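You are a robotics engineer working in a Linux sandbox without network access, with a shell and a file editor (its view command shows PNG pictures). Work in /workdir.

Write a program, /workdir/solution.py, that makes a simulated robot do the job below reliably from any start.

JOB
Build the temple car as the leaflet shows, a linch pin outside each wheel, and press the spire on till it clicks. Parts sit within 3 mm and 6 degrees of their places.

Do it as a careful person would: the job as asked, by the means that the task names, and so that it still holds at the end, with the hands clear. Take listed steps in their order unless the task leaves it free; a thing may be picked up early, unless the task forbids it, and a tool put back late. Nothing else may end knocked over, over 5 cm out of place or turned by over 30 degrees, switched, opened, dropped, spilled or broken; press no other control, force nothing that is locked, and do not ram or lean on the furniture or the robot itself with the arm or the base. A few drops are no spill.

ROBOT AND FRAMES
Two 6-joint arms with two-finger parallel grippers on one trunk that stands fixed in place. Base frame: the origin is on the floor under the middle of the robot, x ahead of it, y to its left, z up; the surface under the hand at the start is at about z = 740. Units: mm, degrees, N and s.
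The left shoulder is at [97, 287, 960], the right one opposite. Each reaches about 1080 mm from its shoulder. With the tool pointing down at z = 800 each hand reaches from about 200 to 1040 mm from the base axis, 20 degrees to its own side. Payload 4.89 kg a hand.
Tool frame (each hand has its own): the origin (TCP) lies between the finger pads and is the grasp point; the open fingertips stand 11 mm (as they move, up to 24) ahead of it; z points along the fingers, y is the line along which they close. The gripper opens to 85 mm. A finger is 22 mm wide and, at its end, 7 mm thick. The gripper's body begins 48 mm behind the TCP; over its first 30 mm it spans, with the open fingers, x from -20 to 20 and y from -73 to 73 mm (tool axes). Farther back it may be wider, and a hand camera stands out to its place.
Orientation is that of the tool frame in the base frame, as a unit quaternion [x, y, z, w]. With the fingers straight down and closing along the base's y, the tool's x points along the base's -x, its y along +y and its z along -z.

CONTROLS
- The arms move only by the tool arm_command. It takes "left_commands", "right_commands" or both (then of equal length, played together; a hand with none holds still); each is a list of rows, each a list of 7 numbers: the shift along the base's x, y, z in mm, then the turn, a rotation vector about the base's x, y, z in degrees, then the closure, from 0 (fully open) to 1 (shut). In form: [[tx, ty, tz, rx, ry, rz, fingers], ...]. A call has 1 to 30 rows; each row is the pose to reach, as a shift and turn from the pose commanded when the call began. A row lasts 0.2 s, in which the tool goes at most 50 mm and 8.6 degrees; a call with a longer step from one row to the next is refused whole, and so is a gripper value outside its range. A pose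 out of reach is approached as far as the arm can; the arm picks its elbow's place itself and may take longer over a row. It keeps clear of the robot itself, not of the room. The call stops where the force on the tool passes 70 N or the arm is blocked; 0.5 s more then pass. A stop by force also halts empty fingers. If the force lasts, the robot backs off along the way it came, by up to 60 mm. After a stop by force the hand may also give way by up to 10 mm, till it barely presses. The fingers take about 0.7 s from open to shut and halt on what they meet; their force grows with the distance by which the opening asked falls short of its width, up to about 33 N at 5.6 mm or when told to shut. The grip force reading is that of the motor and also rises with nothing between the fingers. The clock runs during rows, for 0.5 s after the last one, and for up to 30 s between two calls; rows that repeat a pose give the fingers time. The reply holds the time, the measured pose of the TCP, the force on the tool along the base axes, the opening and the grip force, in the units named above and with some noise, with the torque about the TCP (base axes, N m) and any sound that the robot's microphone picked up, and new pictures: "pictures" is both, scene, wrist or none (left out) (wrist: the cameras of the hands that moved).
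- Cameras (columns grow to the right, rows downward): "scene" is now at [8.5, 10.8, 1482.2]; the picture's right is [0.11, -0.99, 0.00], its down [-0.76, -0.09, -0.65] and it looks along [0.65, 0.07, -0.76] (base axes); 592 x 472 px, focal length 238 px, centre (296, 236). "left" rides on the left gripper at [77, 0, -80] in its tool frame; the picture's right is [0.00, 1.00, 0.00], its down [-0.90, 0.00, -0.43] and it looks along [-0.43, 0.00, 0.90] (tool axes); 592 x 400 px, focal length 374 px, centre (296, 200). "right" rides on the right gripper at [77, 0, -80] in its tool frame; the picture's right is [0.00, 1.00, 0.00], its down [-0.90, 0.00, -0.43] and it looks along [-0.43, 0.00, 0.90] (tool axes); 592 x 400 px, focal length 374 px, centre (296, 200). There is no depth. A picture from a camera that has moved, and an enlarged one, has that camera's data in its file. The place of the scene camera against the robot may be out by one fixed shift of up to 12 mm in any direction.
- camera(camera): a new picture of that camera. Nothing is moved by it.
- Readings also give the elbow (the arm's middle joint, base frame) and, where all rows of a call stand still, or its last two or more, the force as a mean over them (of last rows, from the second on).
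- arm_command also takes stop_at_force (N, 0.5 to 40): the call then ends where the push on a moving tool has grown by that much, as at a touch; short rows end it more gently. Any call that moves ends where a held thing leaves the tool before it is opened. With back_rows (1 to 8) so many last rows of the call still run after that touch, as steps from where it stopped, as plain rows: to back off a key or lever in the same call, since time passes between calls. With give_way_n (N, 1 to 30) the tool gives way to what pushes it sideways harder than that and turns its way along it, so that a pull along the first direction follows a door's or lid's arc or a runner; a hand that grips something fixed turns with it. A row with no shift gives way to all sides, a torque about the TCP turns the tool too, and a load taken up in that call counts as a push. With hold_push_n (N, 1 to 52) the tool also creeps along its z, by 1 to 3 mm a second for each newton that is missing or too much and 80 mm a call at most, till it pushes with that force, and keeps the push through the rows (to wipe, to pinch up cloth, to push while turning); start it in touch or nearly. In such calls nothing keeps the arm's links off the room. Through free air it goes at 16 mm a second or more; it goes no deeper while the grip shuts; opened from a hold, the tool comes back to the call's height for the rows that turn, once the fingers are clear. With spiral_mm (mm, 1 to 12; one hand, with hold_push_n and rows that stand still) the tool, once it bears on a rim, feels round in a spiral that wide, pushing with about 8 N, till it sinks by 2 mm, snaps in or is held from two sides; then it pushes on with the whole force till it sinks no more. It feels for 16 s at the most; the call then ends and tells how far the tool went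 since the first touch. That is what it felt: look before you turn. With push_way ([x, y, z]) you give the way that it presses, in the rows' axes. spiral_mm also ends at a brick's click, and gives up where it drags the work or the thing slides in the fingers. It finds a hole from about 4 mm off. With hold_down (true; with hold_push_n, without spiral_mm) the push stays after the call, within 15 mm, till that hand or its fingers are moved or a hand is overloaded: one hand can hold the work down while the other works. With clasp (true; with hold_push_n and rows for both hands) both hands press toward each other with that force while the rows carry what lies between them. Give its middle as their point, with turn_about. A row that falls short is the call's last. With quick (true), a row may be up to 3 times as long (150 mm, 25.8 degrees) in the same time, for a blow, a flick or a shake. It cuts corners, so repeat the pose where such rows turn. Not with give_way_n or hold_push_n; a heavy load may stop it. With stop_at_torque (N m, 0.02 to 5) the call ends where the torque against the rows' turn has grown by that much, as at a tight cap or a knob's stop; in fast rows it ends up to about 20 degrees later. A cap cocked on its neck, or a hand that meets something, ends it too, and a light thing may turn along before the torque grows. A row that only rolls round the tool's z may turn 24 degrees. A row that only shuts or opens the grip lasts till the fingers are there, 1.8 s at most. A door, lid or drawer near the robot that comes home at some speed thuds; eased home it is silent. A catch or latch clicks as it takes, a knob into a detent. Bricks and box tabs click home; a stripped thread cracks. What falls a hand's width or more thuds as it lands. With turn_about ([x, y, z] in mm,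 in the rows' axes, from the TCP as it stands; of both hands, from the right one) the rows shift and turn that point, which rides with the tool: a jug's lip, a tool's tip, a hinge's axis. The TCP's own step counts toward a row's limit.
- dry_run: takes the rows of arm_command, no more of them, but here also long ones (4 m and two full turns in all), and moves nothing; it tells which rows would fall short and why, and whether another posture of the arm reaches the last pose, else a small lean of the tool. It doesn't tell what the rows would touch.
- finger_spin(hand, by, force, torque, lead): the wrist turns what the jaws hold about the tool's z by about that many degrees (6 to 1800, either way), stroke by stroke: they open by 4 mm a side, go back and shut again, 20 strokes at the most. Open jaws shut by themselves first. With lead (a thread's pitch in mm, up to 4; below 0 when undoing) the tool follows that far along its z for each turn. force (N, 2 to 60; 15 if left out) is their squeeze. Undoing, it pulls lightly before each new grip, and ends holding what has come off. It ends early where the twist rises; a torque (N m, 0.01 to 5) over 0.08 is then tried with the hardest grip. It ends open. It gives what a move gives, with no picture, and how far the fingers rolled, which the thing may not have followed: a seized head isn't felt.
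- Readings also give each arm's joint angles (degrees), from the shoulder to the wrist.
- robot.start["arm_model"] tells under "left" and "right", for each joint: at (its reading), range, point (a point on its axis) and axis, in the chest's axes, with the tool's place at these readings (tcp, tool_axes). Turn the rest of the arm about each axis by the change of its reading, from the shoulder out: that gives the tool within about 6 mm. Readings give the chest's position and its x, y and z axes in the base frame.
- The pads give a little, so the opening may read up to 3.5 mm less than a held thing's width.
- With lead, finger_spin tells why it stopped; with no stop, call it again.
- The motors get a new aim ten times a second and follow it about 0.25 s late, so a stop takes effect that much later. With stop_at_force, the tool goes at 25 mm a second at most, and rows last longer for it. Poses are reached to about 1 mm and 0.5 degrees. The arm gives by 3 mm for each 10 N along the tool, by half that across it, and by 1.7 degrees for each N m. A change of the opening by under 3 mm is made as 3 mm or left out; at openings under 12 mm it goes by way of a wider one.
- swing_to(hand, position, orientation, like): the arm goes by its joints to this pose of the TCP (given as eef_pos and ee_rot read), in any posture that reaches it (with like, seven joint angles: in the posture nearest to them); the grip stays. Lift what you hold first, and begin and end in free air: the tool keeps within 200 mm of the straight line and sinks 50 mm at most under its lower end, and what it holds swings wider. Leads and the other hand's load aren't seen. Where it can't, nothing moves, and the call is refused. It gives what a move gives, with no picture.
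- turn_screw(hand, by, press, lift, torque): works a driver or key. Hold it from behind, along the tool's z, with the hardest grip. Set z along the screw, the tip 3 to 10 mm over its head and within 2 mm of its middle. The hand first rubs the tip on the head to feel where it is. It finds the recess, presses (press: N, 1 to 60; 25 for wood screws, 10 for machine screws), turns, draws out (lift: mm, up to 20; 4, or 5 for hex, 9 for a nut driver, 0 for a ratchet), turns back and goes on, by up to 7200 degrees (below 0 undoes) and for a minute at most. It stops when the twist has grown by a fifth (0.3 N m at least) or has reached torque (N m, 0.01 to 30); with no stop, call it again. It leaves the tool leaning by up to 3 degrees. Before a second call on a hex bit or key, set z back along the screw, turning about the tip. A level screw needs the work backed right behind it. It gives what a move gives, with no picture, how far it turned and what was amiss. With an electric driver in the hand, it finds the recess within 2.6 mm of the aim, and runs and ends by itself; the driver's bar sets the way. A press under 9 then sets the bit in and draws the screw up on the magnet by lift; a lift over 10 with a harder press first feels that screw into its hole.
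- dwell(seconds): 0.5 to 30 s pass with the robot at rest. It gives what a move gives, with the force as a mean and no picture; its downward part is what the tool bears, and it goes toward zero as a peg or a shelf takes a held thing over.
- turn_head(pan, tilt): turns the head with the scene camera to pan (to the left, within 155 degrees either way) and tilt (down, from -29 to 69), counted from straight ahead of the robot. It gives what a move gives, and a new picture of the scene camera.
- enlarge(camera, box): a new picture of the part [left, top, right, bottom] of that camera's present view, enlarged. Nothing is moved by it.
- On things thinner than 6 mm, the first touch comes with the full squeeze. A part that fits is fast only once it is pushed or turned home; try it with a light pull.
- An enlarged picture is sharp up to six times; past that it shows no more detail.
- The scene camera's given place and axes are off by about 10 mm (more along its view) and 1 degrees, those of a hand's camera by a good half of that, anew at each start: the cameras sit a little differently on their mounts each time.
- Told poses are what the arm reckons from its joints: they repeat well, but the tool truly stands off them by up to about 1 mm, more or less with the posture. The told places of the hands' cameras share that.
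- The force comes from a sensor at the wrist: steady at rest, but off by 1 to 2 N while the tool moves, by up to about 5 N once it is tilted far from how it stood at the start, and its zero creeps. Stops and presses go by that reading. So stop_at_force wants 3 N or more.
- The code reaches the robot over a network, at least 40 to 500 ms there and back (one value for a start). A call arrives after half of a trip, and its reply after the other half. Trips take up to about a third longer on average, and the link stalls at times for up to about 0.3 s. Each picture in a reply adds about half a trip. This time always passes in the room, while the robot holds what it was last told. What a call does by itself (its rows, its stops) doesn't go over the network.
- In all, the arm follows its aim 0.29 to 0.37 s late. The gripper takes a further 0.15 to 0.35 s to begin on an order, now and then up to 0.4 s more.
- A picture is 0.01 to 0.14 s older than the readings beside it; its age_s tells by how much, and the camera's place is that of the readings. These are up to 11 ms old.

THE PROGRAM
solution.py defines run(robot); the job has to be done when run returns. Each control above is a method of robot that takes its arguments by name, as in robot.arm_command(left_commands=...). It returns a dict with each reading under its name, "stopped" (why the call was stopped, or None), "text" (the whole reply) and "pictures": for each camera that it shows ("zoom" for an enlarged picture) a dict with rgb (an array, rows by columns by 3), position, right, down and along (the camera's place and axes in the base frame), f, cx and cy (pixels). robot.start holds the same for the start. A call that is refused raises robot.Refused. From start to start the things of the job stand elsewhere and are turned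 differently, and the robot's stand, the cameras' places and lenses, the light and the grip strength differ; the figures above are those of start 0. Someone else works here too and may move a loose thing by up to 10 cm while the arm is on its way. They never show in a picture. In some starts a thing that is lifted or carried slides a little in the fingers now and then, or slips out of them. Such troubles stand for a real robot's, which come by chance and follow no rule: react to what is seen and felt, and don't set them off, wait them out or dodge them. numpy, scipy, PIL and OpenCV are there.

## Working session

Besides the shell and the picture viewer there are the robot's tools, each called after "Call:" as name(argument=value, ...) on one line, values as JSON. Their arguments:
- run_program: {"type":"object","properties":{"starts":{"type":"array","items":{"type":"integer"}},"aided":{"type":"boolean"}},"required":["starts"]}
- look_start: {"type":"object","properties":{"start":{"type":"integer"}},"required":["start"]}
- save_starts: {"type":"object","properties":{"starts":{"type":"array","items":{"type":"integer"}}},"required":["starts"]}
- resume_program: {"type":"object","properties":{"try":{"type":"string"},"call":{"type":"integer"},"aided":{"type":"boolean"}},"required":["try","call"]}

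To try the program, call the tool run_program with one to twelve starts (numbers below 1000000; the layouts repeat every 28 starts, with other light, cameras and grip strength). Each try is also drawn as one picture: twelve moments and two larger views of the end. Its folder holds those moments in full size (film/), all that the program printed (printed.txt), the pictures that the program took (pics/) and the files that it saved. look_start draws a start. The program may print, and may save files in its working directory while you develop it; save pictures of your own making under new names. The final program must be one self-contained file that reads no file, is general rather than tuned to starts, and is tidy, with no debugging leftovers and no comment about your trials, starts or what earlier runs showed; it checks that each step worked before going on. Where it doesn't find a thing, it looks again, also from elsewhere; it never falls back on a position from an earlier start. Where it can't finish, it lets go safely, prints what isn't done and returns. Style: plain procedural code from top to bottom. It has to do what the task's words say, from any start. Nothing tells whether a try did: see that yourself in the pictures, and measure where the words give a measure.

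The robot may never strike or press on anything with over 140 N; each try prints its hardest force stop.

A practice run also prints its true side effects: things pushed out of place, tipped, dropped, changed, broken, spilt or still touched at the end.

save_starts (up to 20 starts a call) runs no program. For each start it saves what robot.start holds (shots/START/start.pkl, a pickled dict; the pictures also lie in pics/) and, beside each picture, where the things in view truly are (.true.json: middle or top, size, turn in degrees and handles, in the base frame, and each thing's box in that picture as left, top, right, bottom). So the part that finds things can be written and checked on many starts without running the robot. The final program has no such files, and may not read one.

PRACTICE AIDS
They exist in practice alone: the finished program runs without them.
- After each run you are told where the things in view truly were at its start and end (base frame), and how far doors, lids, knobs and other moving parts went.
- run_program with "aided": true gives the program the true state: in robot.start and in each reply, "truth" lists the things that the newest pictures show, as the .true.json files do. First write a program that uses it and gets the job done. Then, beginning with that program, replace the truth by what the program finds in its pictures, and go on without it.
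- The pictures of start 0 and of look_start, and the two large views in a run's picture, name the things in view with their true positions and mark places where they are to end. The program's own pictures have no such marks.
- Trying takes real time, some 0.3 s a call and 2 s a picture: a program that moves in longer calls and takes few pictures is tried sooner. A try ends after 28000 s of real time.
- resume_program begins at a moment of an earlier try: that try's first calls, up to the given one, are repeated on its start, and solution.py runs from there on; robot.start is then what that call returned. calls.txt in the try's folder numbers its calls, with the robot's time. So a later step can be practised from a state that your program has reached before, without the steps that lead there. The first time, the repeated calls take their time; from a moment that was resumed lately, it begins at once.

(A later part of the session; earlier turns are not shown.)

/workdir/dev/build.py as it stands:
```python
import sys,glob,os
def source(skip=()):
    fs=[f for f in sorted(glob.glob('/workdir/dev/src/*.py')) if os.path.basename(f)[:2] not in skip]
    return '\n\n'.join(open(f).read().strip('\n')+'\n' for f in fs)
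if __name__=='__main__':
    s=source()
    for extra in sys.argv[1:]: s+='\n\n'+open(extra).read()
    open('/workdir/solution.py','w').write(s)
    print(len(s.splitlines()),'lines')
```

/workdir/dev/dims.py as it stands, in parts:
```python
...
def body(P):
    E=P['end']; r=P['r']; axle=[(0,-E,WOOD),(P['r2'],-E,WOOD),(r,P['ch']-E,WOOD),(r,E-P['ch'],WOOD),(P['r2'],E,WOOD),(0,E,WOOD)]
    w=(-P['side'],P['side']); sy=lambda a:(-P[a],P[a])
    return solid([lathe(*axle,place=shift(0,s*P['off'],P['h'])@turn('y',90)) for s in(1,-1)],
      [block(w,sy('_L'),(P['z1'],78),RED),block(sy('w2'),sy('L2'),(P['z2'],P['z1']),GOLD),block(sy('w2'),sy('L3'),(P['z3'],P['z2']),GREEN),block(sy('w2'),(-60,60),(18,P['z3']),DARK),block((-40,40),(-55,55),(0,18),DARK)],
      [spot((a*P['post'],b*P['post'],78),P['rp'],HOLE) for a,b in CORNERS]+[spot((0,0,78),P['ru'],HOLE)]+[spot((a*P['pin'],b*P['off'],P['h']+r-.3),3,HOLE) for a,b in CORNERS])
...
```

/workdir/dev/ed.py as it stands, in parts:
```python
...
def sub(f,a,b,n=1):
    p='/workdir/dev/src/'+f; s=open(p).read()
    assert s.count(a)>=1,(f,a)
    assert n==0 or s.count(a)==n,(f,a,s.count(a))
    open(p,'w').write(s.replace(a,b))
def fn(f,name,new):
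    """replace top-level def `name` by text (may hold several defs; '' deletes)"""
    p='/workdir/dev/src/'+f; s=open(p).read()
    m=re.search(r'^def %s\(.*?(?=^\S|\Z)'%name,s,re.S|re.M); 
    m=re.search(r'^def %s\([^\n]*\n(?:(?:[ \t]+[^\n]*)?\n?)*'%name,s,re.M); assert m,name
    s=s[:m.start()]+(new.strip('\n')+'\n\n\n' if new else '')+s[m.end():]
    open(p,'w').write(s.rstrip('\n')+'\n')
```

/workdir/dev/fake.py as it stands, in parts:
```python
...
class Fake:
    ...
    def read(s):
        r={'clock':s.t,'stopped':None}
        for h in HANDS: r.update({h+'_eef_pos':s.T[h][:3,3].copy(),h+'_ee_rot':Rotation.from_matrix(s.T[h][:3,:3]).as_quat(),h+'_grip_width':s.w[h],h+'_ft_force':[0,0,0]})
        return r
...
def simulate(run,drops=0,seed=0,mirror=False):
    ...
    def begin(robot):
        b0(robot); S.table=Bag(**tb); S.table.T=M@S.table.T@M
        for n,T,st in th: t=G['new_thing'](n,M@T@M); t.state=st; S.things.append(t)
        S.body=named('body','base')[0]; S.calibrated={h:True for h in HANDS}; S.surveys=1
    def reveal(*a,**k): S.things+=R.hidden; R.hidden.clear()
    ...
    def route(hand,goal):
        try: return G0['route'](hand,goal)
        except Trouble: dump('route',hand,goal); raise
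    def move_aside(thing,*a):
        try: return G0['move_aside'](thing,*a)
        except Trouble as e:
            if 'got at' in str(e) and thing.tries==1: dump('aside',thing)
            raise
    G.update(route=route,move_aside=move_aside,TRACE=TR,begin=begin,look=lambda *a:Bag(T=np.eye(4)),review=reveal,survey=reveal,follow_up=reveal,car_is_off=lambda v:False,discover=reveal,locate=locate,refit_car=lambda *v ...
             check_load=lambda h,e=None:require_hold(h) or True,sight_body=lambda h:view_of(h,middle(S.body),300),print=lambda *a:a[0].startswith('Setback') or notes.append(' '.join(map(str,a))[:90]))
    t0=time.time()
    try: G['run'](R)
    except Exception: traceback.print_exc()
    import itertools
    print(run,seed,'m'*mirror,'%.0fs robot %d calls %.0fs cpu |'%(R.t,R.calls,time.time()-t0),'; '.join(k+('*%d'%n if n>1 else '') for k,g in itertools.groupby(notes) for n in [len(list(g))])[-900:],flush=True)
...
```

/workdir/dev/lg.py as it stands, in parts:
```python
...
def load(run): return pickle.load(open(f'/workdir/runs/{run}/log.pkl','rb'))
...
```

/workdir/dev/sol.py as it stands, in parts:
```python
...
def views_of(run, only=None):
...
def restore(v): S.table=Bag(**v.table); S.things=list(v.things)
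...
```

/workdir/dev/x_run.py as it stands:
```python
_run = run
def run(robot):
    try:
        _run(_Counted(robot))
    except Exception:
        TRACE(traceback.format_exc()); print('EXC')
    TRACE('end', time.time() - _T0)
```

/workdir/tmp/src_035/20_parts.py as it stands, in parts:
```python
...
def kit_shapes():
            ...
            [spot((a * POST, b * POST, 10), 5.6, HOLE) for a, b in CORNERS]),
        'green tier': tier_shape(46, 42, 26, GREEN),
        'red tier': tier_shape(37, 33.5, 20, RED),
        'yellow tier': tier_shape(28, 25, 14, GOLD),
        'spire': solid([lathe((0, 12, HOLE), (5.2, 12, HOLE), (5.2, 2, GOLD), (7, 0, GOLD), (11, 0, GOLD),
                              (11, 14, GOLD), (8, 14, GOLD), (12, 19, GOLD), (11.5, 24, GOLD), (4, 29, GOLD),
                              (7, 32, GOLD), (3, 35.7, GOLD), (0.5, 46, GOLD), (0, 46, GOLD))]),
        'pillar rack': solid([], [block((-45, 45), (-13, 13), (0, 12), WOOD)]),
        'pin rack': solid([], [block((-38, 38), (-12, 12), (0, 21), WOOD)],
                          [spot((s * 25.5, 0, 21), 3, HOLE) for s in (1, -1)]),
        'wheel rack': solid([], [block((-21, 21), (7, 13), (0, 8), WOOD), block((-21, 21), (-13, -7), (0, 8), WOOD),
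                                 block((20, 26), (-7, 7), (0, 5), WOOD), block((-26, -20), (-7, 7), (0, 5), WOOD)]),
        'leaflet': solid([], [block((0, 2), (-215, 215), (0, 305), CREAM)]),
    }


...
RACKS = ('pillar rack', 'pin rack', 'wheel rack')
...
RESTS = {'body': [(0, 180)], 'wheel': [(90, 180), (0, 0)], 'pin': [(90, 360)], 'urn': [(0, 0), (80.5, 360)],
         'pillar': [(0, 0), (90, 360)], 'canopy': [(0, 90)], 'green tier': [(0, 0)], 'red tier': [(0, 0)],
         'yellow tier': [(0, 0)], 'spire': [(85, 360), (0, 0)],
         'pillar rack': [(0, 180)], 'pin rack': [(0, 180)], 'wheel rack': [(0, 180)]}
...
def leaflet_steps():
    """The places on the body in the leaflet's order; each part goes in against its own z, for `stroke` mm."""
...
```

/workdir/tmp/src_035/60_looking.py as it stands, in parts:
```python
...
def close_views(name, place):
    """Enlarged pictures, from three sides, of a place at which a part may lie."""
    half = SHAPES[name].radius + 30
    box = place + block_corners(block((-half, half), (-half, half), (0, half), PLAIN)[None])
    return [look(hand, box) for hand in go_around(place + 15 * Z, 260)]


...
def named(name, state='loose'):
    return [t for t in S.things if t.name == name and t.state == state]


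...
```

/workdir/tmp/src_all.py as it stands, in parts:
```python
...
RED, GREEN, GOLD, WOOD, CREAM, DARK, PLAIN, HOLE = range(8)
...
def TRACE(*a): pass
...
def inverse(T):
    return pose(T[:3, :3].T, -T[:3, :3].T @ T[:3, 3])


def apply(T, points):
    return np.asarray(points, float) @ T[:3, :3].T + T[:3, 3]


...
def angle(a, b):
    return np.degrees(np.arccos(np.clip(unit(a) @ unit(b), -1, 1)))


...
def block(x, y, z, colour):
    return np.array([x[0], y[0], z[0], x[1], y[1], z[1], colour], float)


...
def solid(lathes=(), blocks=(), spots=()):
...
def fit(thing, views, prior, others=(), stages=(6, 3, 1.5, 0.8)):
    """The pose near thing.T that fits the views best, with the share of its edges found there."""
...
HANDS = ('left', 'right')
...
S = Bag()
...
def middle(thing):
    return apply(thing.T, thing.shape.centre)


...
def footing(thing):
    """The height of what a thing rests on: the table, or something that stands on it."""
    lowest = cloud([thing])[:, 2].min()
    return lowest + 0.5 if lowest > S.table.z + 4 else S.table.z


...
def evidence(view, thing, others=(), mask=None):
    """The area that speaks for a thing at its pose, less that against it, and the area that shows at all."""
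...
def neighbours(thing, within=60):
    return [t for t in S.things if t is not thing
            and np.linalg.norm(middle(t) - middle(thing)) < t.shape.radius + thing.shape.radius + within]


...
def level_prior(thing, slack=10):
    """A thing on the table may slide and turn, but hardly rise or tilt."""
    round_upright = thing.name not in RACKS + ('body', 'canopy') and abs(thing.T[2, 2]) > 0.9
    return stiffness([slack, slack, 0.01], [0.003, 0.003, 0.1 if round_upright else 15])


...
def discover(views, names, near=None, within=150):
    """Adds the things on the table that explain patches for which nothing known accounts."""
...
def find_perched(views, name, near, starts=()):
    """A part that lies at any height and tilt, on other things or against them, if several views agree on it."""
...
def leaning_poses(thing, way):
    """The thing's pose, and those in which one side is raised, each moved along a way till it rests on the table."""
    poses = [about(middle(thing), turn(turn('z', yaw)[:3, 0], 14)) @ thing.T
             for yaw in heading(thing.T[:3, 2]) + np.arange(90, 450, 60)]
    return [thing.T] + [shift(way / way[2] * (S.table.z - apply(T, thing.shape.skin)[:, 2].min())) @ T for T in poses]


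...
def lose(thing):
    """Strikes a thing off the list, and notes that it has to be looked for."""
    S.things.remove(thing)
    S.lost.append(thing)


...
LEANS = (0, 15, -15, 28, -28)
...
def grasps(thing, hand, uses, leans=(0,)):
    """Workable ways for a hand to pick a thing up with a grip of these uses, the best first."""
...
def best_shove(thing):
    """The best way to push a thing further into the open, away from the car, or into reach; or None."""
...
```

```bash
cd /workdir/dev; export OMP_NUM_THREADS=1; cat > /tmp/e.py <<'EOF'
from ed import *
sub('20_parts.py',"block((-38, 38), (-12, 12), (0, 21), WOOD)","block((-37, 37), (-11, 11), (0, 21), WOOD)")
sub('20_parts.py',"""        'wheel rack': solid([], [block((-21, 21), (7, 13), (0, 8), WOOD), block((-21, 21), (-13, -7), (0, 8), WOOD),
                                 block((20, 26), (-7, 7), (0, 5), WOOD), block((-26, -20), (-7, 7), (0, 5), WOOD)]),
""","""        'wheel rack': solid([], [block((-20, 20), rail, (0, 10), WOOD) for rail in ((7, 11), (-11, -7))]
                            + [block(end, (-7, 7), (0, 5), WOOD) for end in ((19.5, 24), (-24, -19.5))]),
""")
fn('60_looking.py','study','''
def refit_level(thing, views):
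    """Takes a thing's place and turn from views, if it fits them well. Gives the fit."""
    found = fit(thing, views, level_prior(thing, 3), neighbours(thing, 120), (3, 1.5, 0.8))
    TRACE('study', thing.name, middle(found).round(1), 'moved', (middle(found) - middle(thing)).round(1), 'share', found.share, found.count)
    if found.share > 0.55 and found.count > 30:
        thing.T, thing.share = found.T, found.share
    return found


def study(thing):
    """Looks at a thing closely from three sides, and fits it anew, however it leans, with what lies next to it."""
    place = np.r_[middle(thing)[:2], footing(thing)]
    views = close_views(thing.name, place)
    for neighbour in neighbours(thing, 10):
        if neighbour.state == 'loose' or neighbour.name in RACKS:
            refit_level(neighbour, views)
    level = refit_level(thing, views)
    for_it, shown = sum((evidence(view, level, neighbours(thing, 120)) for view in views), np.zeros(2))
    S.things.remove(thing)
    perched = find_perched(views, thing.name, place, leaning_poses(thing, Z))
    S.things.append(thing)
    if perched and perched.share > level.share + 0.05:
        thing.T, thing.share = perched.T, perched.share
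    elif shown > 100 and for_it < 0.1 * shown:
        lose(thing)
    thing.studied = middle(thing)
    TRACE('studied', thing.name, middle(thing).round(1), 'tilt', angle(thing.T[:3, 2], Z), thing.share, thing in S.things)
''')
EOF
python3 - < /tmp/e.py
python3 - <<'EOF'
import re
s=open('/workdir/dev/fake.py').read()
s=s.replace("S.calibrated={h:True for h in HANDS};","S.calibrated={h:True for h in HANDS}; S.heights={h:S.table.z for h in HANDS};")
s=s.replace("G.update(route=route,","G.update(study=lambda t:setattr(t,'studied',middle(t)),route=route,")
s=s.replace("t.state=st; S.things.append(t)","t.state=st; t.share=0.9; S.things.append(t)")
open('/workdir/dev/fake.py','w').write(s)
EOF
cat > /tmp/a.py <<'EOF'
from sol import *
import collections,glob,os
for d in sorted(glob.glob('/workdir/runs/032_*'))+sorted(glob.glob('/workdir/runs/035_*')):
    run=os.path.basename(d); V=views_of(run,range(45)); idx=[i for i,v in enumerate(V) if v and 'survey' in v.caller][:8]
    views=[V[i] for i in idx]; after=V[idx[-1]+1]; restore(after); old=collections.Counter(t.name for t in S.things); S.slots=leaflet_steps(); S.lost=[]
    S.things=[t for t in S.things if t.name in ('leaflet','body')]; S.body=named('body','base')[0]
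    discover(views,[n for n in RESTS if n!='body']); new=collections.Counter(t.name for t in S.things)
    print(run,len(S.things),dict(old-new),dict(new-old),[round(t.share,2) for t in S.things if t.name in ('wheel rack','pin rack')],flush=True)
EOF
time python3 - < /tmp/a.py
```

```text
032_start143 28 {} {} [0.95, 0.85, 0.94, 0.92, 0.91, 0.89]
032_start145 28 {} {} [0.97, 0.92, 0.91, 0.9, 0.94, 0.92]
032_start148 28 {} {} [0.95, 0.99, 0.95, 0.89, 0.9, 0.88]
032_start149 28 {} {} [0.94, 1.0, 0.89, 0.92, 0.95, 0.91]
032_start150 28 {} {} [0.89, 0.91, 0.91, 0.95, 0.93, 0.86]
032_start151 28 {} {} [0.92, 0.97, 0.93, 0.96, 0.92, 0.86]
032_start152 28 {} {} [0.92, 0.93, 0.92, 0.95, 0.93, 0.89]
032_start153 28 {} {} [1.0, 0.96, 0.93, 0.94, 0.94, 0.94]
032_start168 28 {} {} [0.98, 0.92, 0.94, 0.96, 0.96, 0.84]
032_start169 28 {} {} [0.95, 0.94, 0.93, 0.95, 0.94, 0.94]
032_start174 28 {} {} [1.0, 0.99, 0.92, 0.93, 0.95, 0.93]
032_start175 28 {} {} [0.97, 0.93, 0.91, 0.95, 0.95, 0.91]
035_start15 28 {} {} [0.96, 0.93, 0.85, 0.93, 0.92, 0.96]
035_start24 28 {} {} [0.84, 0.95, 0.67, 0.92, 0.94, 0.9]
035_start25 28 {} {} [0.89, 0.96, 0.94, 0.82, 0.89, 0.94]
real	4m48.323s
user	4m40.386s
sys	0m9.042s
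```

```bash
cd /workdir/dev; export OMP_NUM_THREADS=1; python3 fake.py 035_start24 0.003 1 | cut -c1-400; python3 build.py x_trace.py x_run.py; rm -rf ../tmp/src_036; cp -r src ../tmp/src_036
```

```text
035_start24 1  395s robot 139 calls 416s cpu | slid:True; DROP:pin 90 deck; TROUBLE:the held thing left the tool; move aside:pin; TROUBLE:the pin cannot be got at where it lies; move aside:pin; TROUBLE:the pin cannot be got at where it lies; move aside:pin; TROUBLE:the pin cannot be got at where it lies; move aside:pin; TROUBLE:the pin cannot be got at where it lies; move aside:pin; TROUBLE:the pi
2939 lines
```

```bash
cd /workdir/dev; export OMP_NUM_THREADS=1; grep -n -A14 DROP ../tmp/fake_035_start24_1.log | cut -c1-160 | head -30; ls -t ../tmp/dumps | head -3; cat > /tmp/a.py <<'EOF'
from sol import *
import glob,os,time
import __main__; __main__.Bag=Bag
np.set_printoptions(precision=1,suppress=True,linewidth=200)
p=max(glob.glob('/workdir/tmp/dumps/*.pkl'),key=os.path.getmtime); d,a=pickle.load(open(p,'rb')); vars(S).update(d); t=a[0]
print(t.name,apply(inverse(S.body.T),middle(t)),inverse(S.body.T)[:3,:3]@t.T[:3,2],footing(t),middle(S.body))
print([(n.name,n.state,apply(inverse(S.body.T),middle(n))) for n in neighbours(t,20)])
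for h in HANDS:
    t0=time.time(); print(h,len(grasps(t,h,('mount','give','spare'),LEANS)),time.time()-t0)
t0=time.time(); print(best_shove(t),time.time()-t0)
EOF
python3 - < /tmp/a.py
```

```text
40:   307 DROP pin 90 [737.7 -55.  823.7] deck
41-   307 TROUBLE the held thing left the tool 
42-   309 == step pin
43-   317 == step pin
44-   326 pick left pin [737.7 -55.  823.7] give gap 1.999999999999968 open 15.8 yaw 24.627468795020032 slant 0.0
45-   334 meeting left [790. 113. 815.] [ 0.  -0.7  0.7] [0.  0.7 0.7]
46-   367 mount right pin 6 gap 2.886078691185594 yaw -68.41943464372788
47-   373 insert pin (0, 0) out 0.0 at [0. 0.] F [0. 0. 0.]
48-   377 == step pin
49-   377 == step pin
50-   377 move aside pin [645.  99. 746.] 0
51-   377 dump aside 7
52-   377 TROUBLE the pin cannot be got at where it lies 
53-   379 == step pin
54-   379 site (array([0., 0., 0.]), 0.0, np.float64(1.2), False, [])
7.pkl
6.pkl
5.pkl
pin [176.1  10.4   5.9] [-0.2 -1.  -0. ] 739.7925375645156 [719.6 -60.7 778.8]
[('pillar rack', 'fixed', array([244.6, -31.5,   6. ])), ('wheel rack', 'fixed', array([178.2,  20.9,   5. ]))]
left 0 4.658734083175659
right 0 4.3536696434021
None 29.644286155700684
```

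Call:
run_program(starts=[42,43,44,45,46,47,48,49,50,51,52,53], aided=true)

```text
start 42: the program ran to its end; ended at 1187 s after 483 calls; force stops 0; side effects: none; picture: runs/036_start42/film.png
truly, at the start (base frame, mm): car body middle [560.0, -42.0, 779.0], turned -153.0 degrees; car wheel middle [762.0, 128.0, 768.0], turned 9.0 degrees; linch pin middle [679.0, 112.0, 746.0], turned -66.0 degrees; car pillar middle [530.0, 280.0, 787.0], turned -90.0 degrees; car wheel middle [605.0, 160.0, 768.0], turned -112.0 degrees; linch pin middle [542.0, 106.0, 746.0], turned 144.0 degrees; car pillar middle [590.0, 280.0, 787.0], turned -90.0 degrees; car wheel middle [727.0, 19.0, 768.0], turned 17.0 degrees; linch pin middle [720.0, -161.0, 746.0], turned -29.0 degrees; car pillar middle [530.0, -280.0, 787.0], turned -90.0 degrees; car wheel middle [672.0, -227.0, 768.0], turned -101.0 degrees; linch pin middle [611.0, -235.0, 746.0], turned 20.0 degrees; car pillar middle [590.0, -280.0, 787.0], turned -90.0 degrees; little brass urn middle [579.0, 376.0, 765.0], turned 72.0 degrees; car canopy middle [819.0, 312.0, 795.0], turned -26.0 degrees; green roof tier middle [785.0, -350.0, 752.0], turned -46.0 degrees
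truly, at the end (base frame, mm): car body middle [638.0, -62.0, 779.0], turned -142.0 degrees; linch pin middle [550.0, -73.0, 777.0], turned 130.0 degrees; car pillar middle [594.0, -56.0, 853.0], turned -127.0 degrees; car wheel middle [622.0, -133.0, 771.0], turned -142.0 degrees; linch pin middle [606.0, -145.0, 777.0], turned 34.0 degrees; car wheel middle [653.0, 9.0, 771.0], turned -141.0 degrees; car pillar middle [632.0, -106.0, 853.0], turned -82.0 degrees; car wheel middle [565.0, -60.0, 771.0], turned -142.0 degrees; linch pin middle [668.0, 21.0, 777.0], turned 23.0 degrees; car pillar middle [644.0, -18.0, 853.0], turned -52.0 degrees; car canopy middle [637.0, -62.0, 943.0], turned -51.0 degrees; green roof tier middle [638.0, -62.0, 927.0], turned -23.0 degrees; red roof tier middle [637.0, -62.0, 951.0], turned -164.0 degrees; yellow roof tier middle [638.0, -62.0, 975.0], turned -147.0 degrees; brass spire middle [637.0, -62.0, 1010.0], turned -82.0 degrees
Setback: the fingers met something on the way to the car
The temple car is built and its spire has clicked.

start 43: the program ran to its end; ended at 1053 s after 457 calls; force stops 0; side effects: none; picture: runs/036_start43/film.png
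truly, at the start (base frame, mm): car body middle [775.0, -100.0, 779.0], turned -90.0 degrees; car wheel middle [637.0, -24.0, 768.0], turned 67.0 degrees; linch pin middle [763.0, 91.0, 749.0], turned 78.0 degrees; car pillar middle [630.0, 180.0, 787.0], turned -90.0 degrees; car wheel middle [882.0, 51.0, 768.0], turned 115.0 degrees; linch pin middle [970.0, 136.0, 746.0], turned 97.0 degrees; car pillar middle [690.0, 180.0, 787.0], turned -90.0 degrees; car wheel middle [634.0, -140.0, 768.0], turned -45.0 degrees; linch pin middle [709.0, -255.0, 746.0], turned 135.0 degrees; car pillar middle [630.0, -380.0, 787.0], turned -90.0 degrees; car wheel middle [655.0, -468.0, 768.0], turned 110.0 degrees; linch pin middle [848.0, -498.0, 746.0], turned -44.0 degrees; car pillar middle [690.0, -380.0, 787.0], turned -90.0 degrees; little brass urn middle [898.0, -138.0, 765.0], turned -19.0 degrees; car canopy middle [806.0, 307.0, 795.0], turned -139.0 degrees; green roof tier middle [829.0, -408.0, 752.0], turned 88.0 degrees
truly, at the end (base frame, mm): car body middle [775.0, -81.0, 779.0], turned -102.0 degrees; car wheel middle [718.0, -127.0, 771.0], turned 78.0 degrees; linch pin middle [714.0, -146.0, 777.0], turned 153.0 degrees; car pillar middle [751.0, -45.0, 853.0], turned -118.0 degrees; car wheel middle [742.0, -16.0, 771.0], turned 78.0 degrees; linch pin middle [804.0, -165.0, 777.0], turned -176.0 degrees; car wheel middle [831.0, -35.0, 771.0], turned -102.0 degrees; car wheel middle [808.0, -146.0, 771.0], turned 78.0 degrees; car pillar middle [738.0, -104.0, 853.0], turned -72.0 degrees; little brass urn middle [774.0, -81.0, 831.0], turned -16.0 degrees; car canopy middle [775.0, -81.0, 943.0], turned 78.0 degrees; green roof tier middle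 [776.0, -81.0, 927.0], turned 106.0 degrees; red roof tier middle [775.0, -81.0, 951.0], turned 153.0 degrees; yellow roof tier middle [776.0, -80.0, 975.0], turned 151.0 degrees; brass spire middle [775.0, -81.0, 1010.0], turned 48.0 degrees
The temple car is built and its spire has clicked.

start 44: the program ran to its end; ended at 1129 s after 455 calls; force stops 0; side effects: none; picture: runs/036_start44/film.png
truly, at the start (base frame, mm): car body middle [769.0, -140.0, 779.0], turned 88.0 degrees; car wheel middle [625.0, -85.0, 768.0], turned 120.0 degrees; linch pin middle [846.0, 53.0, 746.0], turned 34.0 degrees; car pillar middle [630.0, 180.0, 787.0], turned -90.0 degrees; car wheel middle [721.0, 6.0, 768.0], turned -171.0 degrees; linch pin middle [887.0, -224.0, 746.0], turned -99.0 degrees; car pillar middle [690.0, 180.0, 787.0], turned -90.0 degrees; car wheel middle [658.0, -532.0, 768.0], turned -118.0 degrees; linch pin middle [623.0, -230.0, 746.0], turned 139.0 degrees; car pillar middle [630.0, -380.0, 787.0], turned -90.0 degrees; car wheel middle [691.0, -302.0, 768.0], turned 170.0 degrees; linch pin middle [759.0, -352.0, 746.0], turned 10.0 degrees; car pillar middle [690.0, -380.0, 787.0], turned -90.0 degrees; little brass urn middle [785.0, 8.0, 765.0], turned -101.0 degrees; car canopy middle [814.0, 239.0, 795.0], turned -176.0 degrees; green roof tier middle [914.0, -375.0, 752.0], turned -85.0 degrees
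truly, at the end (base frame, mm): car body middle [769.0, -140.0, 779.0], turned 88.0 degrees; car wheel middle [720.0, -195.0, 771.0], turned -92.0 degrees; car pillar middle [739.0, -107.0, 853.0], turned -107.0 degrees; car wheel middle [725.0, -82.0, 771.0], turned 88.0 degrees; linch pin middle [726.0, -62.0, 777.0], turned 102.0 degrees; car pillar middle [737.0, -169.0, 853.0], turned -108.0 degrees; car wheel middle [817.0, -85.0, 771.0], turned -92.0 degrees; car wheel middle [812.0, -198.0, 771.0], turned -92.0 degrees; linch pin middle [818.0, -66.0, 777.0], turned 115.0 degrees; little brass urn middle [768.0, -140.0, 831.0], turned -118.0 degrees; car canopy middle [769.0, -140.0, 943.0], turned 88.0 degrees; green roof tier middle [769.0, -141.0, 927.0], turned -71.0 degrees; red roof tier middle [770.0, -140.0, 951.0], turned -152.0 degrees; yellow roof tier middle [770.0, -140.0, 975.0], turned -115.0 degrees; brass spire middle [769.0, -140.0, 1010.0], turned 58.0 degrees
Setback: stopped in row 8 (left hand): the held thing left the tool; the commanded pose is now the measured one
The temple car is built and its spire has clicked.

start 45: the program ran to its end; ended at 1182 s after 519 calls; force stops 0; side effects: none; picture: runs/036_start45/film.png
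truly, at the start (base frame, mm): car body middle [812.0, -58.0, 779.0], turned 168.0 degrees; car wheel middle [659.0, 85.0, 768.0], turned -2.0 degrees; linch pin middle [799.0, 192.0, 746.0], turned -167.0 degrees; car pillar middle [630.0, 230.0, 787.0], turned -90.0 degrees; car wheel middle [694.0, 323.0, 768.0], turned -142.0 degrees; linch pin middle [814.0, 139.0, 746.0], turned 115.0 degrees; car pillar middle [690.0, 230.0, 787.0], turned -90.0 degrees; car wheel middle [669.0, -154.0, 768.0], turned 8.0 degrees; linch pin middle [875.0, -276.0, 746.0], turned 30.0 degrees; car pillar middle [630.0, -330.0, 787.0], turned -90.0 degrees; car wheel middle [906.0, -369.0, 768.0], turned -166.0 degrees; linch pin middle [771.0, -363.0, 746.0], turned -101.0 degrees; car pillar middle [690.0, -330.0, 787.0], turned -90.0 degrees; little brass urn middle [781.0, -264.0, 765.0], turned 1.0 degrees; car canopy middle [857.0, 287.0, 795.0], turned -7.0 degrees; green roof tier middle [643.0, -433.0, 752.0], turned -128.0 degrees
truly, at the end (base frame, mm): car body middle [695.0, 2.0, 779.0], turned 179.0 degrees; car pillar middle [664.0, -29.0, 853.0], turned -121.0 degrees; car wheel middle [638.0, -43.0, 771.0], turned 179.0 degrees; linch pin middle [618.0, -44.0, 777.0], turned 91.0 degrees; car pillar middle [727.0, 33.0, 853.0], turned -91.0 degrees; car wheel middle [752.0, 47.0, 771.0], turned 179.0 degrees; car pillar middle [726.0, -29.0, 853.0], turned -76.0 degrees; car wheel middle [639.0, 49.0, 771.0], turned 180.0 degrees; linch pin middle [619.0, 50.0, 777.0], turned 116.0 degrees; car pillar middle [664.0, 33.0, 853.0], turned -60.0 degrees; little brass urn middle [695.0, 1.0, 831.0], turned 15.0 degrees; car canopy middle [696.0, 1.0, 943.0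], turned -1.0 degrees; green roof tier middle [696.0, 1.0, 927.0], turned -82.0 degrees; red roof tier middle [696.0, 1.0, 951.0], turned -133.0 degrees; yellow roof tier middle [695.0, 1.0, 975.0], turned -131.0 degrees; brass spire middle [696.0, 1.0, 1010.0], turned -51.0 degrees
Setback: stopped in row 11 (right hand): the held thing left the tool; the commanded pose is now the measured one
Setback: stopped in row 14 (left hand): the held thing left the tool; the commanded pose is now the measured one
The temple car is built and its spire has clicked.

start 46: the program ran to its end; ended at 1187 s after 509 calls; force stops 0; side effects: none; picture: runs/036_start46/film.png
truly, at the start (base frame, mm): car body middle [746.0, -121.0, 779.0], turned 166.0 degrees; car wheel middle [534.0, 95.0, 768.0], turned 173.0 degrees; linch pin middle [771.0, 145.0, 746.0], turned 163.0 degrees; car pillar middle [580.0, 180.0, 787.0], turned -90.0 degrees; car wheel middle [649.0, 35.0, 768.0], turned 147.0 degrees; linch pin middle [744.0, 67.0, 746.0], turned 50.0 degrees; car pillar middle [640.0, 180.0, 787.0], turned -90.0 degrees; car wheel middle [573.0, -269.0, 769.0], turned -134.0 degrees; linch pin middle [894.0, -228.0, 746.0], turned -13.0 degrees; car pillar middle [580.0, -380.0, 787.0], turned -90.0 degrees; car wheel middle [647.0, -541.0, 768.0], turned -110.0 degrees; linch pin middle [771.0, -346.0, 746.0], turned 99.0 degrees; car pillar middle [640.0, -380.0, 787.0], turned -90.0 degrees; little brass urn middle [557.0, -79.0, 765.0], turned 21.0 degrees; car canopy middle [742.0, 283.0, 795.0], turned -111.0 degrees; green roof tier middle [880.0, -394.0, 752.0], turned 35.0 degrees
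truly, at the end (base frame, mm): car body middle [706.0, -82.0, 779.0], turned 178.0 degrees; car wheel middle [651.0, -33.0, 771.0], turned 178.0 degrees; car pillar middle [736.0, -114.0, 853.0], turned -122.0 degrees; car pillar middle [676.0, -49.0, 853.0], turned -108.0 degrees; car wheel middle [764.0, -38.0, 771.0], turned -2.0 degrees; linch pin middle [632.0, -32.0, 777.0], turned 178.0 degrees; car wheel middle [648.0, -126.0, 771.0], turned 178.0 degrees; linch pin middle [629.0, -125.0, 777.0], turned 175.0 degrees; car pillar middle [673.0, -112.0, 853.0], turned -62.0 degrees; little brass urn middle [706.0, -81.0, 831.0], turned 10.0 degrees; car canopy middle [705.0, -81.0, 943.0], turned -92.0 degrees; green roof tier middle [705.0, -82.0, 927.0], turned 61.0 degrees; red roof tier middle [705.0, -81.0, 951.0], turned 81.0 degrees; yellow roof tier middle [704.0, -81.0, 975.0], turned -73.0 degrees; brass spire middle [705.0, -81.0, 1010.0], turned -152.0 degrees
Setback: stopped in row 7 (left hand): the held thing left the tool; the commanded pose is now the measured one
The temple car is built and its spire has clicked.

start 47: the program ran to its end; ended at 997 s after 414 calls; force stops 0; side effects: none; picture: runs/036_start47/film.png
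truly, at the start (base frame, mm): car body middle [636.0, -107.0, 779.0], turned -96.0 degrees; car wheel middle [540.0, 63.0, 768.0], turned 134.0 degrees; linch pin middle [714.0, -253.0, 746.0], turned -28.0 degrees; car pillar middle [530.0, 180.0, 787.0], turned -90.0 degrees; car wheel middle [717.0, 197.0, 768.0], turned -178.0 degrees; linch pin middle [682.0, 87.0, 746.0], turned 147.0 degrees; car pillar middle [590.0, 180.0, 787.0], turned -90.0 degrees; car wheel middle [502.0, -78.0, 768.0], turned -30.0 degrees; linch pin middle [575.0, -471.0, 746.0], turned -32.0 degrees; car pillar middle [530.0, -380.0, 787.0], turned -90.0 degrees; car wheel middle [509.0, -528.0, 768.0], turned -156.0 degrees; linch pin middle [791.0, -25.0, 746.0], turned 143.0 degrees; car pillar middle [590.0, -380.0, 787.0], turned -90.0 degrees; little brass urn middle [803.0, 49.0, 765.0], turned -20.0 degrees; car canopy middle [738.0, 338.0, 795.0], turned -163.0 degrees; green roof tier middle [849.0, -404.0, 752.0], turned -112.0 degrees
truly, at the end (base frame, mm): car body middle [636.0, -107.0, 779.0], turned -96.0 degrees; car wheel middle [584.0, -158.0, 771.0], turned 84.0 degrees; linch pin middle [689.0, -36.0, 777.0], turned 175.0 degrees; car pillar middle [602.0, -135.0, 853.0], turned -111.0 degrees; car wheel middle [596.0, -46.0, 771.0], turned 84.0 degrees; linch pin middle [674.0, -188.0, 777.0], turned 71.0 degrees; car pillar middle [608.0, -74.0, 853.0], turned -111.0 degrees; car wheel middle [688.0, -55.0, 771.0], turned -96.0 degrees; linch pin middle [598.0, -27.0, 777.0], turned 175.0 degrees; car wheel middle [676.0, -168.0, 771.0], turned -96.0 degrees; linch pin middle [583.0, -178.0, 777.0], turned 82.0 degrees; little brass urn middle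 [636.0, -108.0, 831.0], turned -41.0 degrees; car canopy middle [635.0, -108.0, 943.0], turned 174.0 degrees; green roof tier middle [635.0, -108.0, 927.0], turned -89.0 degrees; red roof tier middle [635.0, -108.0, 951.0], turned -95.0 degrees; yellow roof tier middle [636.0, -108.0, 975.0], turned -100.0 degrees
The temple car is built and its spire has clicked.

start 48: the program ran to its end; ended at 941 s after 411 calls; force stops 0; side effects: none; picture: runs/036_start48/film.png
truly, at the start (base frame, mm): car body middle [584.0, -215.0, 779.0], turned 79.0 degrees; car wheel middle [623.0, 269.0, 768.0], turned 27.0 degrees; linch pin middle [723.0, -92.0, 746.0], turned -121.0 degrees; car pillar middle [480.0, 130.0, 787.0], turned -90.0 degrees; car wheel middle [557.0, 248.0, 768.0], turned -173.0 degrees; linch pin middle [565.0, -45.0, 746.0], turned 16.0 degrees; car pillar middle [540.0, 130.0, 787.0], turned -90.0 degrees; car wheel middle [444.0, -166.0, 768.0], turned -135.0 degrees; linch pin middle [712.0, -265.0, 746.0], turned -161.0 degrees; car pillar middle [480.0, -430.0, 787.0], turned -90.0 degrees; car wheel middle [492.0, 11.0, 768.0], turned -14.0 degrees; linch pin middle [639.0, -401.0, 746.0], turned 96.0 degrees; car pillar middle [540.0, -430.0, 787.0], turned -90.0 degrees; little brass urn middle [628.0, -26.0, 765.0], turned 174.0 degrees; car canopy middle [754.0, 152.0, 795.0], turned 86.0 degrees; green roof tier middle [733.0, -505.0, 752.0], turned -16.0 degrees
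truly, at the end (base frame, mm): car body middle [583.0, -196.0, 779.0], turned 78.0 degrees; car wheel middle [640.0, -149.0, 771.0], turned -102.0 degrees; car pillar middle [546.0, -220.0, 853.0], turned -116.0 degrees; car wheel middle [550.0, -131.0, 771.0], turned 78.0 degrees; linch pin middle [614.0, -279.0, 777.0], turned 76.0 degrees; car pillar middle [559.0, -159.0, 853.0], turned -116.0 degrees; car wheel middle [527.0, -242.0, 771.0], turned -102.0 degrees; linch pin middle [524.0, -260.0, 777.0], turned -101.0 degrees; car wheel middle [617.0, -260.0, 771.0], turned 78.0 degrees; linch pin middle [643.0, -130.0, 777.0], turned -15.0 degrees; little brass urn middle [583.0, -196.0, 831.0], turned 163.0 degrees; car canopy middle [584.0, -196.0, 943.0], turned 78.0 degrees; green roof tier middle [584.0, -196.0, 927.0], turned 19.0 degrees; red roof tier middle [584.0, -196.0, 951.0], turned -137.0 degrees; yellow roof tier middle [584.0, -196.0, 975.0], turned 4.0 degrees; brass spire middle [584.0, -196.0, 1010.0], turned -92.0 degrees
The temple car is built and its spire has clicked.

start 49: the program ran to its end; ended at 1178 s after 479 calls; force stops 0; side effects: none; picture: runs/036_start49/film.png
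truly, at the start (base frame, mm): car body middle [749.0, -64.0, 779.0], turned -89.0 degrees; car wheel middle [740.0, 75.0, 768.0], turned -173.0 degrees; linch pin middle [987.0, 150.0, 746.0], turned -30.0 degrees; car pillar middle [580.0, 230.0, 787.0], turned -90.0 degrees; car wheel middle [649.0, 318.0, 768.0], turned 106.0 degrees; linch pin middle [577.0, 98.0, 746.0], turned 158.0 degrees; car pillar middle [640.0, 230.0, 787.0], turned -90.0 degrees; car wheel middle [645.0, -192.0, 768.0], turned -89.0 degrees; linch pin middle [706.0, -448.0, 746.0], turned 19.0 degrees; car pillar middle [580.0, -330.0, 787.0], turned -90.0 degrees; car wheel middle [738.0, -281.0, 768.0], turned 5.0 degrees; linch pin middle [751.0, -460.0, 746.0], turned 126.0 degrees; car pillar middle [640.0, -330.0, 787.0], turned -90.0 degrees; little brass urn middle [614.0, 4.0, 765.0], turned 116.0 degrees; car canopy middle [754.0, 289.0, 795.0], turned -18.0 degrees; green roof tier middle [592.0, -467.0, 752.0], turned 86.0 degrees
truly, at the end (base frame, mm): car body middle [731.0, -46.0, 779.0], turned -112.0 degrees; car pillar middle [714.0, -5.0, 853.0], turned -112.0 degrees; car wheel middle [710.0, 24.0, 771.0], turned 68.0 degrees; linch pin middle [745.0, -134.0, 777.0], turned 143.0 degrees; car pillar middle [691.0, -63.0, 853.0], turned -112.0 degrees; car wheel middle [667.0, -81.0, 771.0], turned -112.0 degrees; linch pin middle [660.0, -98.0, 777.0], turned 154.0 degrees; car wheel middle [752.0, -115.0, 771.0], turned 68.0 degrees; car pillar middle [748.0, -86.0, 853.0], turned -68.0 degrees; little brass urn middle [731.0, -46.0, 831.0], turned 123.0 degrees; car canopy middle [732.0, -46.0, 943.0], turned -22.0 degrees; green roof tier middle [732.0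, -46.0, 927.0], turned 120.0 degrees; red roof tier middle [732.0, -46.0, 951.0], turned 121.0 degrees; yellow roof tier middle [732.0, -46.0, 975.0], turned -127.0 degrees; brass spire middle [732.0, -46.0, 1010.0], turned -142.0 degrees
Setback: stopped in row 7 (left hand): the held thing left the tool; the commanded pose is now the measured one
Setback: the fingers shut to 44 mm on the green tier
The temple car is built and its spire has clicked.

start 50: the program ran to its end; ended at 1156 s after 468 calls; force stops 0; side effects: none; picture: runs/036_start50/film.png
truly, at the start (base frame, mm): car body middle [785.0, -129.0, 779.0], turned -90.0 degrees; car wheel middle [683.0, 59.0, 768.0], turned 33.0 degrees; linch pin middle [880.0, 1.0, 746.0], turned -173.0 degrees; car pillar middle [630.0, 130.0, 787.0], turned -90.0 degrees; car wheel middle [641.0, -142.0, 768.0], turned 119.0 degrees; linch pin middle [788.0, -299.0, 746.0], turned 152.0 degrees; car pillar middle [690.0, 130.0, 787.0], turned -90.0 degrees; car wheel middle [725.0, -602.0, 768.0], turned -162.0 degrees; linch pin middle [881.0, -288.0, 746.0], turned 12.0 degrees; car pillar middle [630.0, -430.0, 787.0], turned -90.0 degrees; car wheel middle [634.0, -478.0, 768.0], turned -79.0 degrees; linch pin middle [645.0, -553.0, 746.0], turned -102.0 degrees; car pillar middle [690.0, -430.0, 787.0], turned -90.0 degrees; little brass urn middle [592.0, -14.0, 765.0], turned -94.0 degrees; car canopy middle [829.0, 151.0, 795.0], turned -81.0 degrees; green roof tier middle [941.0, -386.0, 752.0], turned -94.0 degrees
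truly, at the end (base frame, mm): car body middle [725.0, -109.0, 779.0], turned -89.0 degrees; car wheel middle [679.0, -54.0, 771.0], turned -90.0 degrees; car wheel middle [771.0, -52.0, 771.0], turned -89.0 degrees; car pillar middle [695.0, -79.0, 853.0], turned -104.0 degrees; car wheel middle [680.0, -166.0, 771.0], turned -89.0 degrees; car pillar middle [695.0, -141.0, 853.0], turned -59.0 degrees; car wheel middle [772.0, -165.0, 771.0], turned -89.0 degrees; linch pin middle [678.0, -34.0, 777.0], turned 94.0 degrees; little brass urn middle [726.0, -108.0, 831.0], turned -109.0 degrees; car canopy middle [726.0, -109.0, 943.0], turned -89.0 degrees; green roof tier middle [726.0, -109.0, 927.0], turned -76.0 degrees; red roof tier middle [726.0, -109.0, 951.0], turned 68.0 degrees; yellow roof tier middle [726.0, -109.0, 975.0], turned 176.0 degrees; brass spire middle [726.0, -109.0, 1010.0], turned 45.0 degrees
The temple car is built and its spire has clicked.

start 51: the program ran to its end; ended at 1022 s after 440 calls; force stops 0; side effects: none; picture: runs/036_start51/film.png
truly, at the start (base frame, mm): car body middle [625.0, -100.0, 779.0], turned -90.0 degrees; car wheel middle [566.0, 295.0, 768.0], turned -54.0 degrees; linch pin middle [834.0, 128.0, 746.0], turned -98.0 degrees; car pillar middle [480.0, 180.0, 787.0], turned -90.0 degrees; car wheel middle [656.0, 175.0, 768.0], turned 89.0 degrees; linch pin middle [468.0, 295.0, 746.0], turned 134.0 degrees; car pillar middle [540.0, 180.0, 787.0], turned -90.0 degrees; car wheel middle [595.0, -545.0, 768.0], turned 158.0 degrees; linch pin middle [508.0, -41.0, 746.0], turned -88.0 degrees; car pillar middle [480.0, -380.0, 787.0], turned -90.0 degrees; car wheel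 middle [657.0, -290.0, 768.0], turned -28.0 degrees; linch pin middle [533.0, -306.0, 746.0], turned -22.0 degrees; car pillar middle [540.0, -380.0, 787.0], turned -90.0 degrees; little brass urn middle [645.0, 56.0, 765.0], turned -164.0 degrees; car canopy middle [857.0, 290.0, 795.0], turned 160.0 degrees; green roof tier middle [691.0, -426.0, 752.0], turned 23.0 degrees
truly, at the end (base frame, mm): car body middle [625.0, -100.0, 779.0], turned -90.0 degrees; car wheel middle [671.0, -157.0, 771.0], turned -90.0 degrees; linch pin middle [580.0, -24.0, 777.0], turned -91.0 degrees; car pillar middle [595.0, -69.0, 853.0], turned -105.0 degrees; car wheel middle [671.0, -43.0, 771.0], turned 90.0 degrees; linch pin middle [671.0, -25.0, 777.0], turned -88.0 degrees; car pillar middle [657.0, -69.0, 853.0], turned -134.0 degrees; car wheel middle [579.0, -157.0, 771.0], turned -90.0 degrees; linch pin middle [671.0, -176.0, 777.0], turned 76.0 degrees; car pillar middle [656.0, -131.0, 853.0], turned -60.0 degrees; car wheel middle [579.0, -44.0, 771.0], turned -90.0 degrees; linch pin middle [580.0, -176.0, 777.0], turned -103.0 degrees; car pillar middle [594.0, -131.0, 853.0], turned -60.0 degrees; little brass urn middle [624.0, -100.0, 831.0], turned -179.0 degrees; car canopy middle [625.0, -101.0, 943.0], turned 90.0 degrees; green roof tier middle [625.0, -100.0, 927.0], turned 55.0 degrees
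The temple car is built and its spire has clicked.

start 52: the program ran to its end; ended at 1086 s after 451 calls; force stops 0; side effects: none; picture: runs/036_start52/film.png
truly, at the start (base frame, mm): car body middle [801.0, -160.0, 779.0], turned 100.0 degrees; car wheel middle [800.0, 70.0, 751.0], turned 44.0 degrees; linch pin middle [646.0, 100.0, 748.0], turned 94.0 degrees; car pillar middle [630.0, 180.0, 787.0], turned -90.0 degrees; car wheel middle [839.0, 25.0, 768.0], turned -34.0 degrees; linch pin middle [656.0, 340.0, 746.0], turned -24.0 degrees; car pillar middle [690.0, 180.0, 787.0], turned -90.0 degrees; car wheel middle [945.0, -481.0, 768.0], turned -71.0 degrees; linch pin middle [628.0, -184.0, 746.0], turned -55.0 degrees; car pillar middle [630.0, -380.0, 787.0], turned -90.0 degrees; car wheel middle [759.0, -370.0, 768.0], turned 162.0 degrees; linch pin middle [855.0, -474.0, 746.0], turned 57.0 degrees; car pillar middle [690.0, -380.0, 787.0], turned -90.0 degrees; little brass urn middle [605.0, 248.0, 765.0], turned -101.0 degrees; car canopy middle [817.0, 322.0, 795.0], turned 168.0 degrees; green roof tier middle [856.0, -392.0, 752.0], turned -98.0 degrees
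truly, at the end (base frame, mm): car body middle [722.0, -62.0, 779.0], turned 112.0 degrees; car wheel middle [659.0, -27.0, 771.0], turned 112.0 degrees; linch pin middle [652.0, -8.0, 777.0], turned 18.0 degrees; car pillar middle [683.0, -45.0, 853.0], turned -113.0 degrees; car wheel middle [700.0, -131.0, 771.0], turned -68.0 degrees; linch pin middle [738.0, 25.0, 777.0], turned 114.0 degrees; car pillar middle [706.0, -102.0, 853.0], turned -68.0 degrees; car wheel middle [744.0, 8.0, 771.0], turned 111.0 degrees; linch pin middle [708.0, -149.0, 777.0], turned -68.0 degrees; car pillar middle [740.0, -22.0, 853.0], turned -53.0 degrees; little brass urn middle [722.0, -62.0, 831.0], turned -124.0 degrees; car canopy middle [723.0, -62.0, 943.0], turned 111.0 degrees; green roof tier middle [723.0, -63.0, 927.0], turned -76.0 degrees; red roof tier middle [723.0, -63.0, 951.0], turned 148.0 degrees; yellow roof tier middle [723.0, -62.0, 975.0], turned -6.0 degrees; brass spire middle [723.0, -62.0, 1010.0], turned -54.0 degrees
The temple car is built and its spire has clicked.

start 53: the program ran to its end; ended at 1420 s after 547 calls; force stops 0; side effects: none; picture: runs/036_start53/film.png
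truly, at the start (base frame, mm): car body middle [780.0, 38.0, 779.0], turned -91.0 degrees; car wheel middle [765.0, 410.0, 768.0], turned -144.0 degrees; linch pin middle [835.0, 199.0, 746.0], turned -11.0 degrees; car pillar middle [630.0, 330.0, 787.0], turned -90.0 degrees; car wheel middle [805.0, 273.0, 768.0], turned -119.0 degrees; linch pin middle [917.0, 82.0, 746.0], turned 89.0 degrees; car pillar middle [690.0, 330.0, 787.0], turned -90.0 degrees; car wheel middle [641.0, 99.0, 768.0], turned -60.0 degrees; linch pin middle [754.0, -373.0, 746.0], turned 72.0 degrees; car pillar middle [630.0, -230.0, 787.0], turned -90.0 degrees; car wheel middle [908.0, 4.0, 768.0], turned -40.0 degrees; linch pin middle [736.0, -168.0, 749.0], turned 28.0 degrees; car pillar middle [690.0, -230.0, 787.0], turned -90.0 degrees; little brass urn middle [617.0, -63.0, 765.0], turned 107.0 degrees; car canopy middle [873.0, 464.0, 795.0], turned 63.0 degrees; green roof tier middle [868.0, -307.0, 752.0], turned 174.0 degrees
truly, at the end (base frame, mm): car body middle [721.0, 39.0, 779.0], turned -66.0 degrees; car wheel middle [656.0, 72.0, 771.0], turned 114.0 degrees; linch pin middle [733.0, 127.0, 777.0], turned -52.0 degrees; car pillar middle [737.0, 79.0, 853.0], turned -81.0 degrees; linch pin middle [649.0, 90.0, 777.0], turned -70.0 degrees; car pillar middle [680.0, 55.0, 853.0], turned -112.0 degrees; car wheel middle [701.0, -31.0, 771.0], turned -66.0 degrees; linch pin middle [709.0, -49.0, 777.0], turned -157.0 degrees; car pillar middle [705.0, -2.0, 853.0], turned -66.0 degrees; car wheel middle [740.0, 109.0, 771.0], turned -66.0 degrees; little brass urn middle [721.0, 39.0, 831.0], turned 115.0 degrees; car canopy middle [721.0, 39.0, 943.0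], turned 24.0 degrees; green roof tier middle [721.0, 39.0, 927.0], turned -164.0 degrees; red roof tier middle [721.0, 39.0, 951.0], turned -71.0 degrees; yellow roof tier middle [722.0, 39.0, 975.0], turned 68.0 degrees; brass spire middle [721.0, 39.0, 1010.0], turned -52.0 degrees
Setback: stopped in row 6 (left hand): the held thing left the tool; the commanded pose is now the measured one
Setback: no hand can get at the place of the wheel
Setback: stopped in row 14 (left hand): the held thing left the tool; the commanded pose is now the measured one
The temple car is built and its spire has clicked.
```

```bash
cd /workdir/dev; for s in 42 43 44 45 46 47 48 49 50 51 52 53; do echo "== $s $(grep -E 'wheel stage' ../runs/036_start$s/log.txt | wc -l) stages, $(grep -E ' insert ' ../runs/036_start$s/log.txt | wc -l) inserts"; grep -E " (studied|deck \w+ False|TROUBLE|shove|regrip|heard:.*thud)" ../runs/036_start$s/log.txt | sed -e 's/  */ /g' | cut -c1-110; done; grep -h "wheel stage" ../runs/036_*/log.txt | sed -e 's/.*stage //' | tr -d '[]' | awk '{n++; a+=$2; aa+=$2*$2; z+=$4; if($4>m)m=$4} END {print n, a/n, sqrt(aa/n), z/n, m}'
```

```text
== 42 4 stages, 18 inserts
 176.5 c66 v28 TROUBLE the fingers met something on the way to the car 
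== 43 4 stages, 18 inserts
== 44 4 stages, 18 inserts
 565.9 c220 v78 TROUBLE stopped in row 8 (left hand): the held thing left the tool; the commanded pose is now 
== 45 4 stages, 18 inserts
 278.5 c121 v44 TROUBLE stopped in row 11 (right hand): the held thing left the tool; the commanded pose is no
 558.9 c234 v80 TROUBLE stopped in row 14 (left hand): the held thing left the tool; the commanded pose is now
== 46 4 stages, 19 inserts
 442.0 c189 v67 TROUBLE stopped in row 7 (left hand): the held thing left the tool; the commanded pose is now 
 543.9 c230 v81 studied pin [714.2 93.4 747.1] tilt 95.78 0.91 True
== 47 4 stages, 18 inserts
== 48 4 stages, 18 inserts
== 49 4 stages, 19 inserts
 373.1 c146 v53 TROUBLE stopped in row 7 (left hand): the held thing left the tool; the commanded pose is now 
 940.0 c381 v135 TROUBLE the fingers shut to 44 mm on the green tier 
== 50 4 stages, 19 inserts
== 51 4 stages, 18 inserts
== 52 4 stages, 18 inserts
 570.8 c221 v77 studied pin [646.3 100.3 747.9] tilt 67.51 0.93 True
== 53 4 stages, 18 inserts
 163.7 c55 v24 TROUBLE stopped in row 6 (left hand): the held thing left the tool; the commanded pose is now t
 395.4 c139 v52 TROUBLE no hand can get at the place of the wheel 
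1118.3 c427 v145 heard: thud
1123.5 c427 v145 TROUBLE stopped in row 14 (left hand): the held thing left the tool; the commanded pose is no
48 -0.325 0.566789 0.257708 1.43
```

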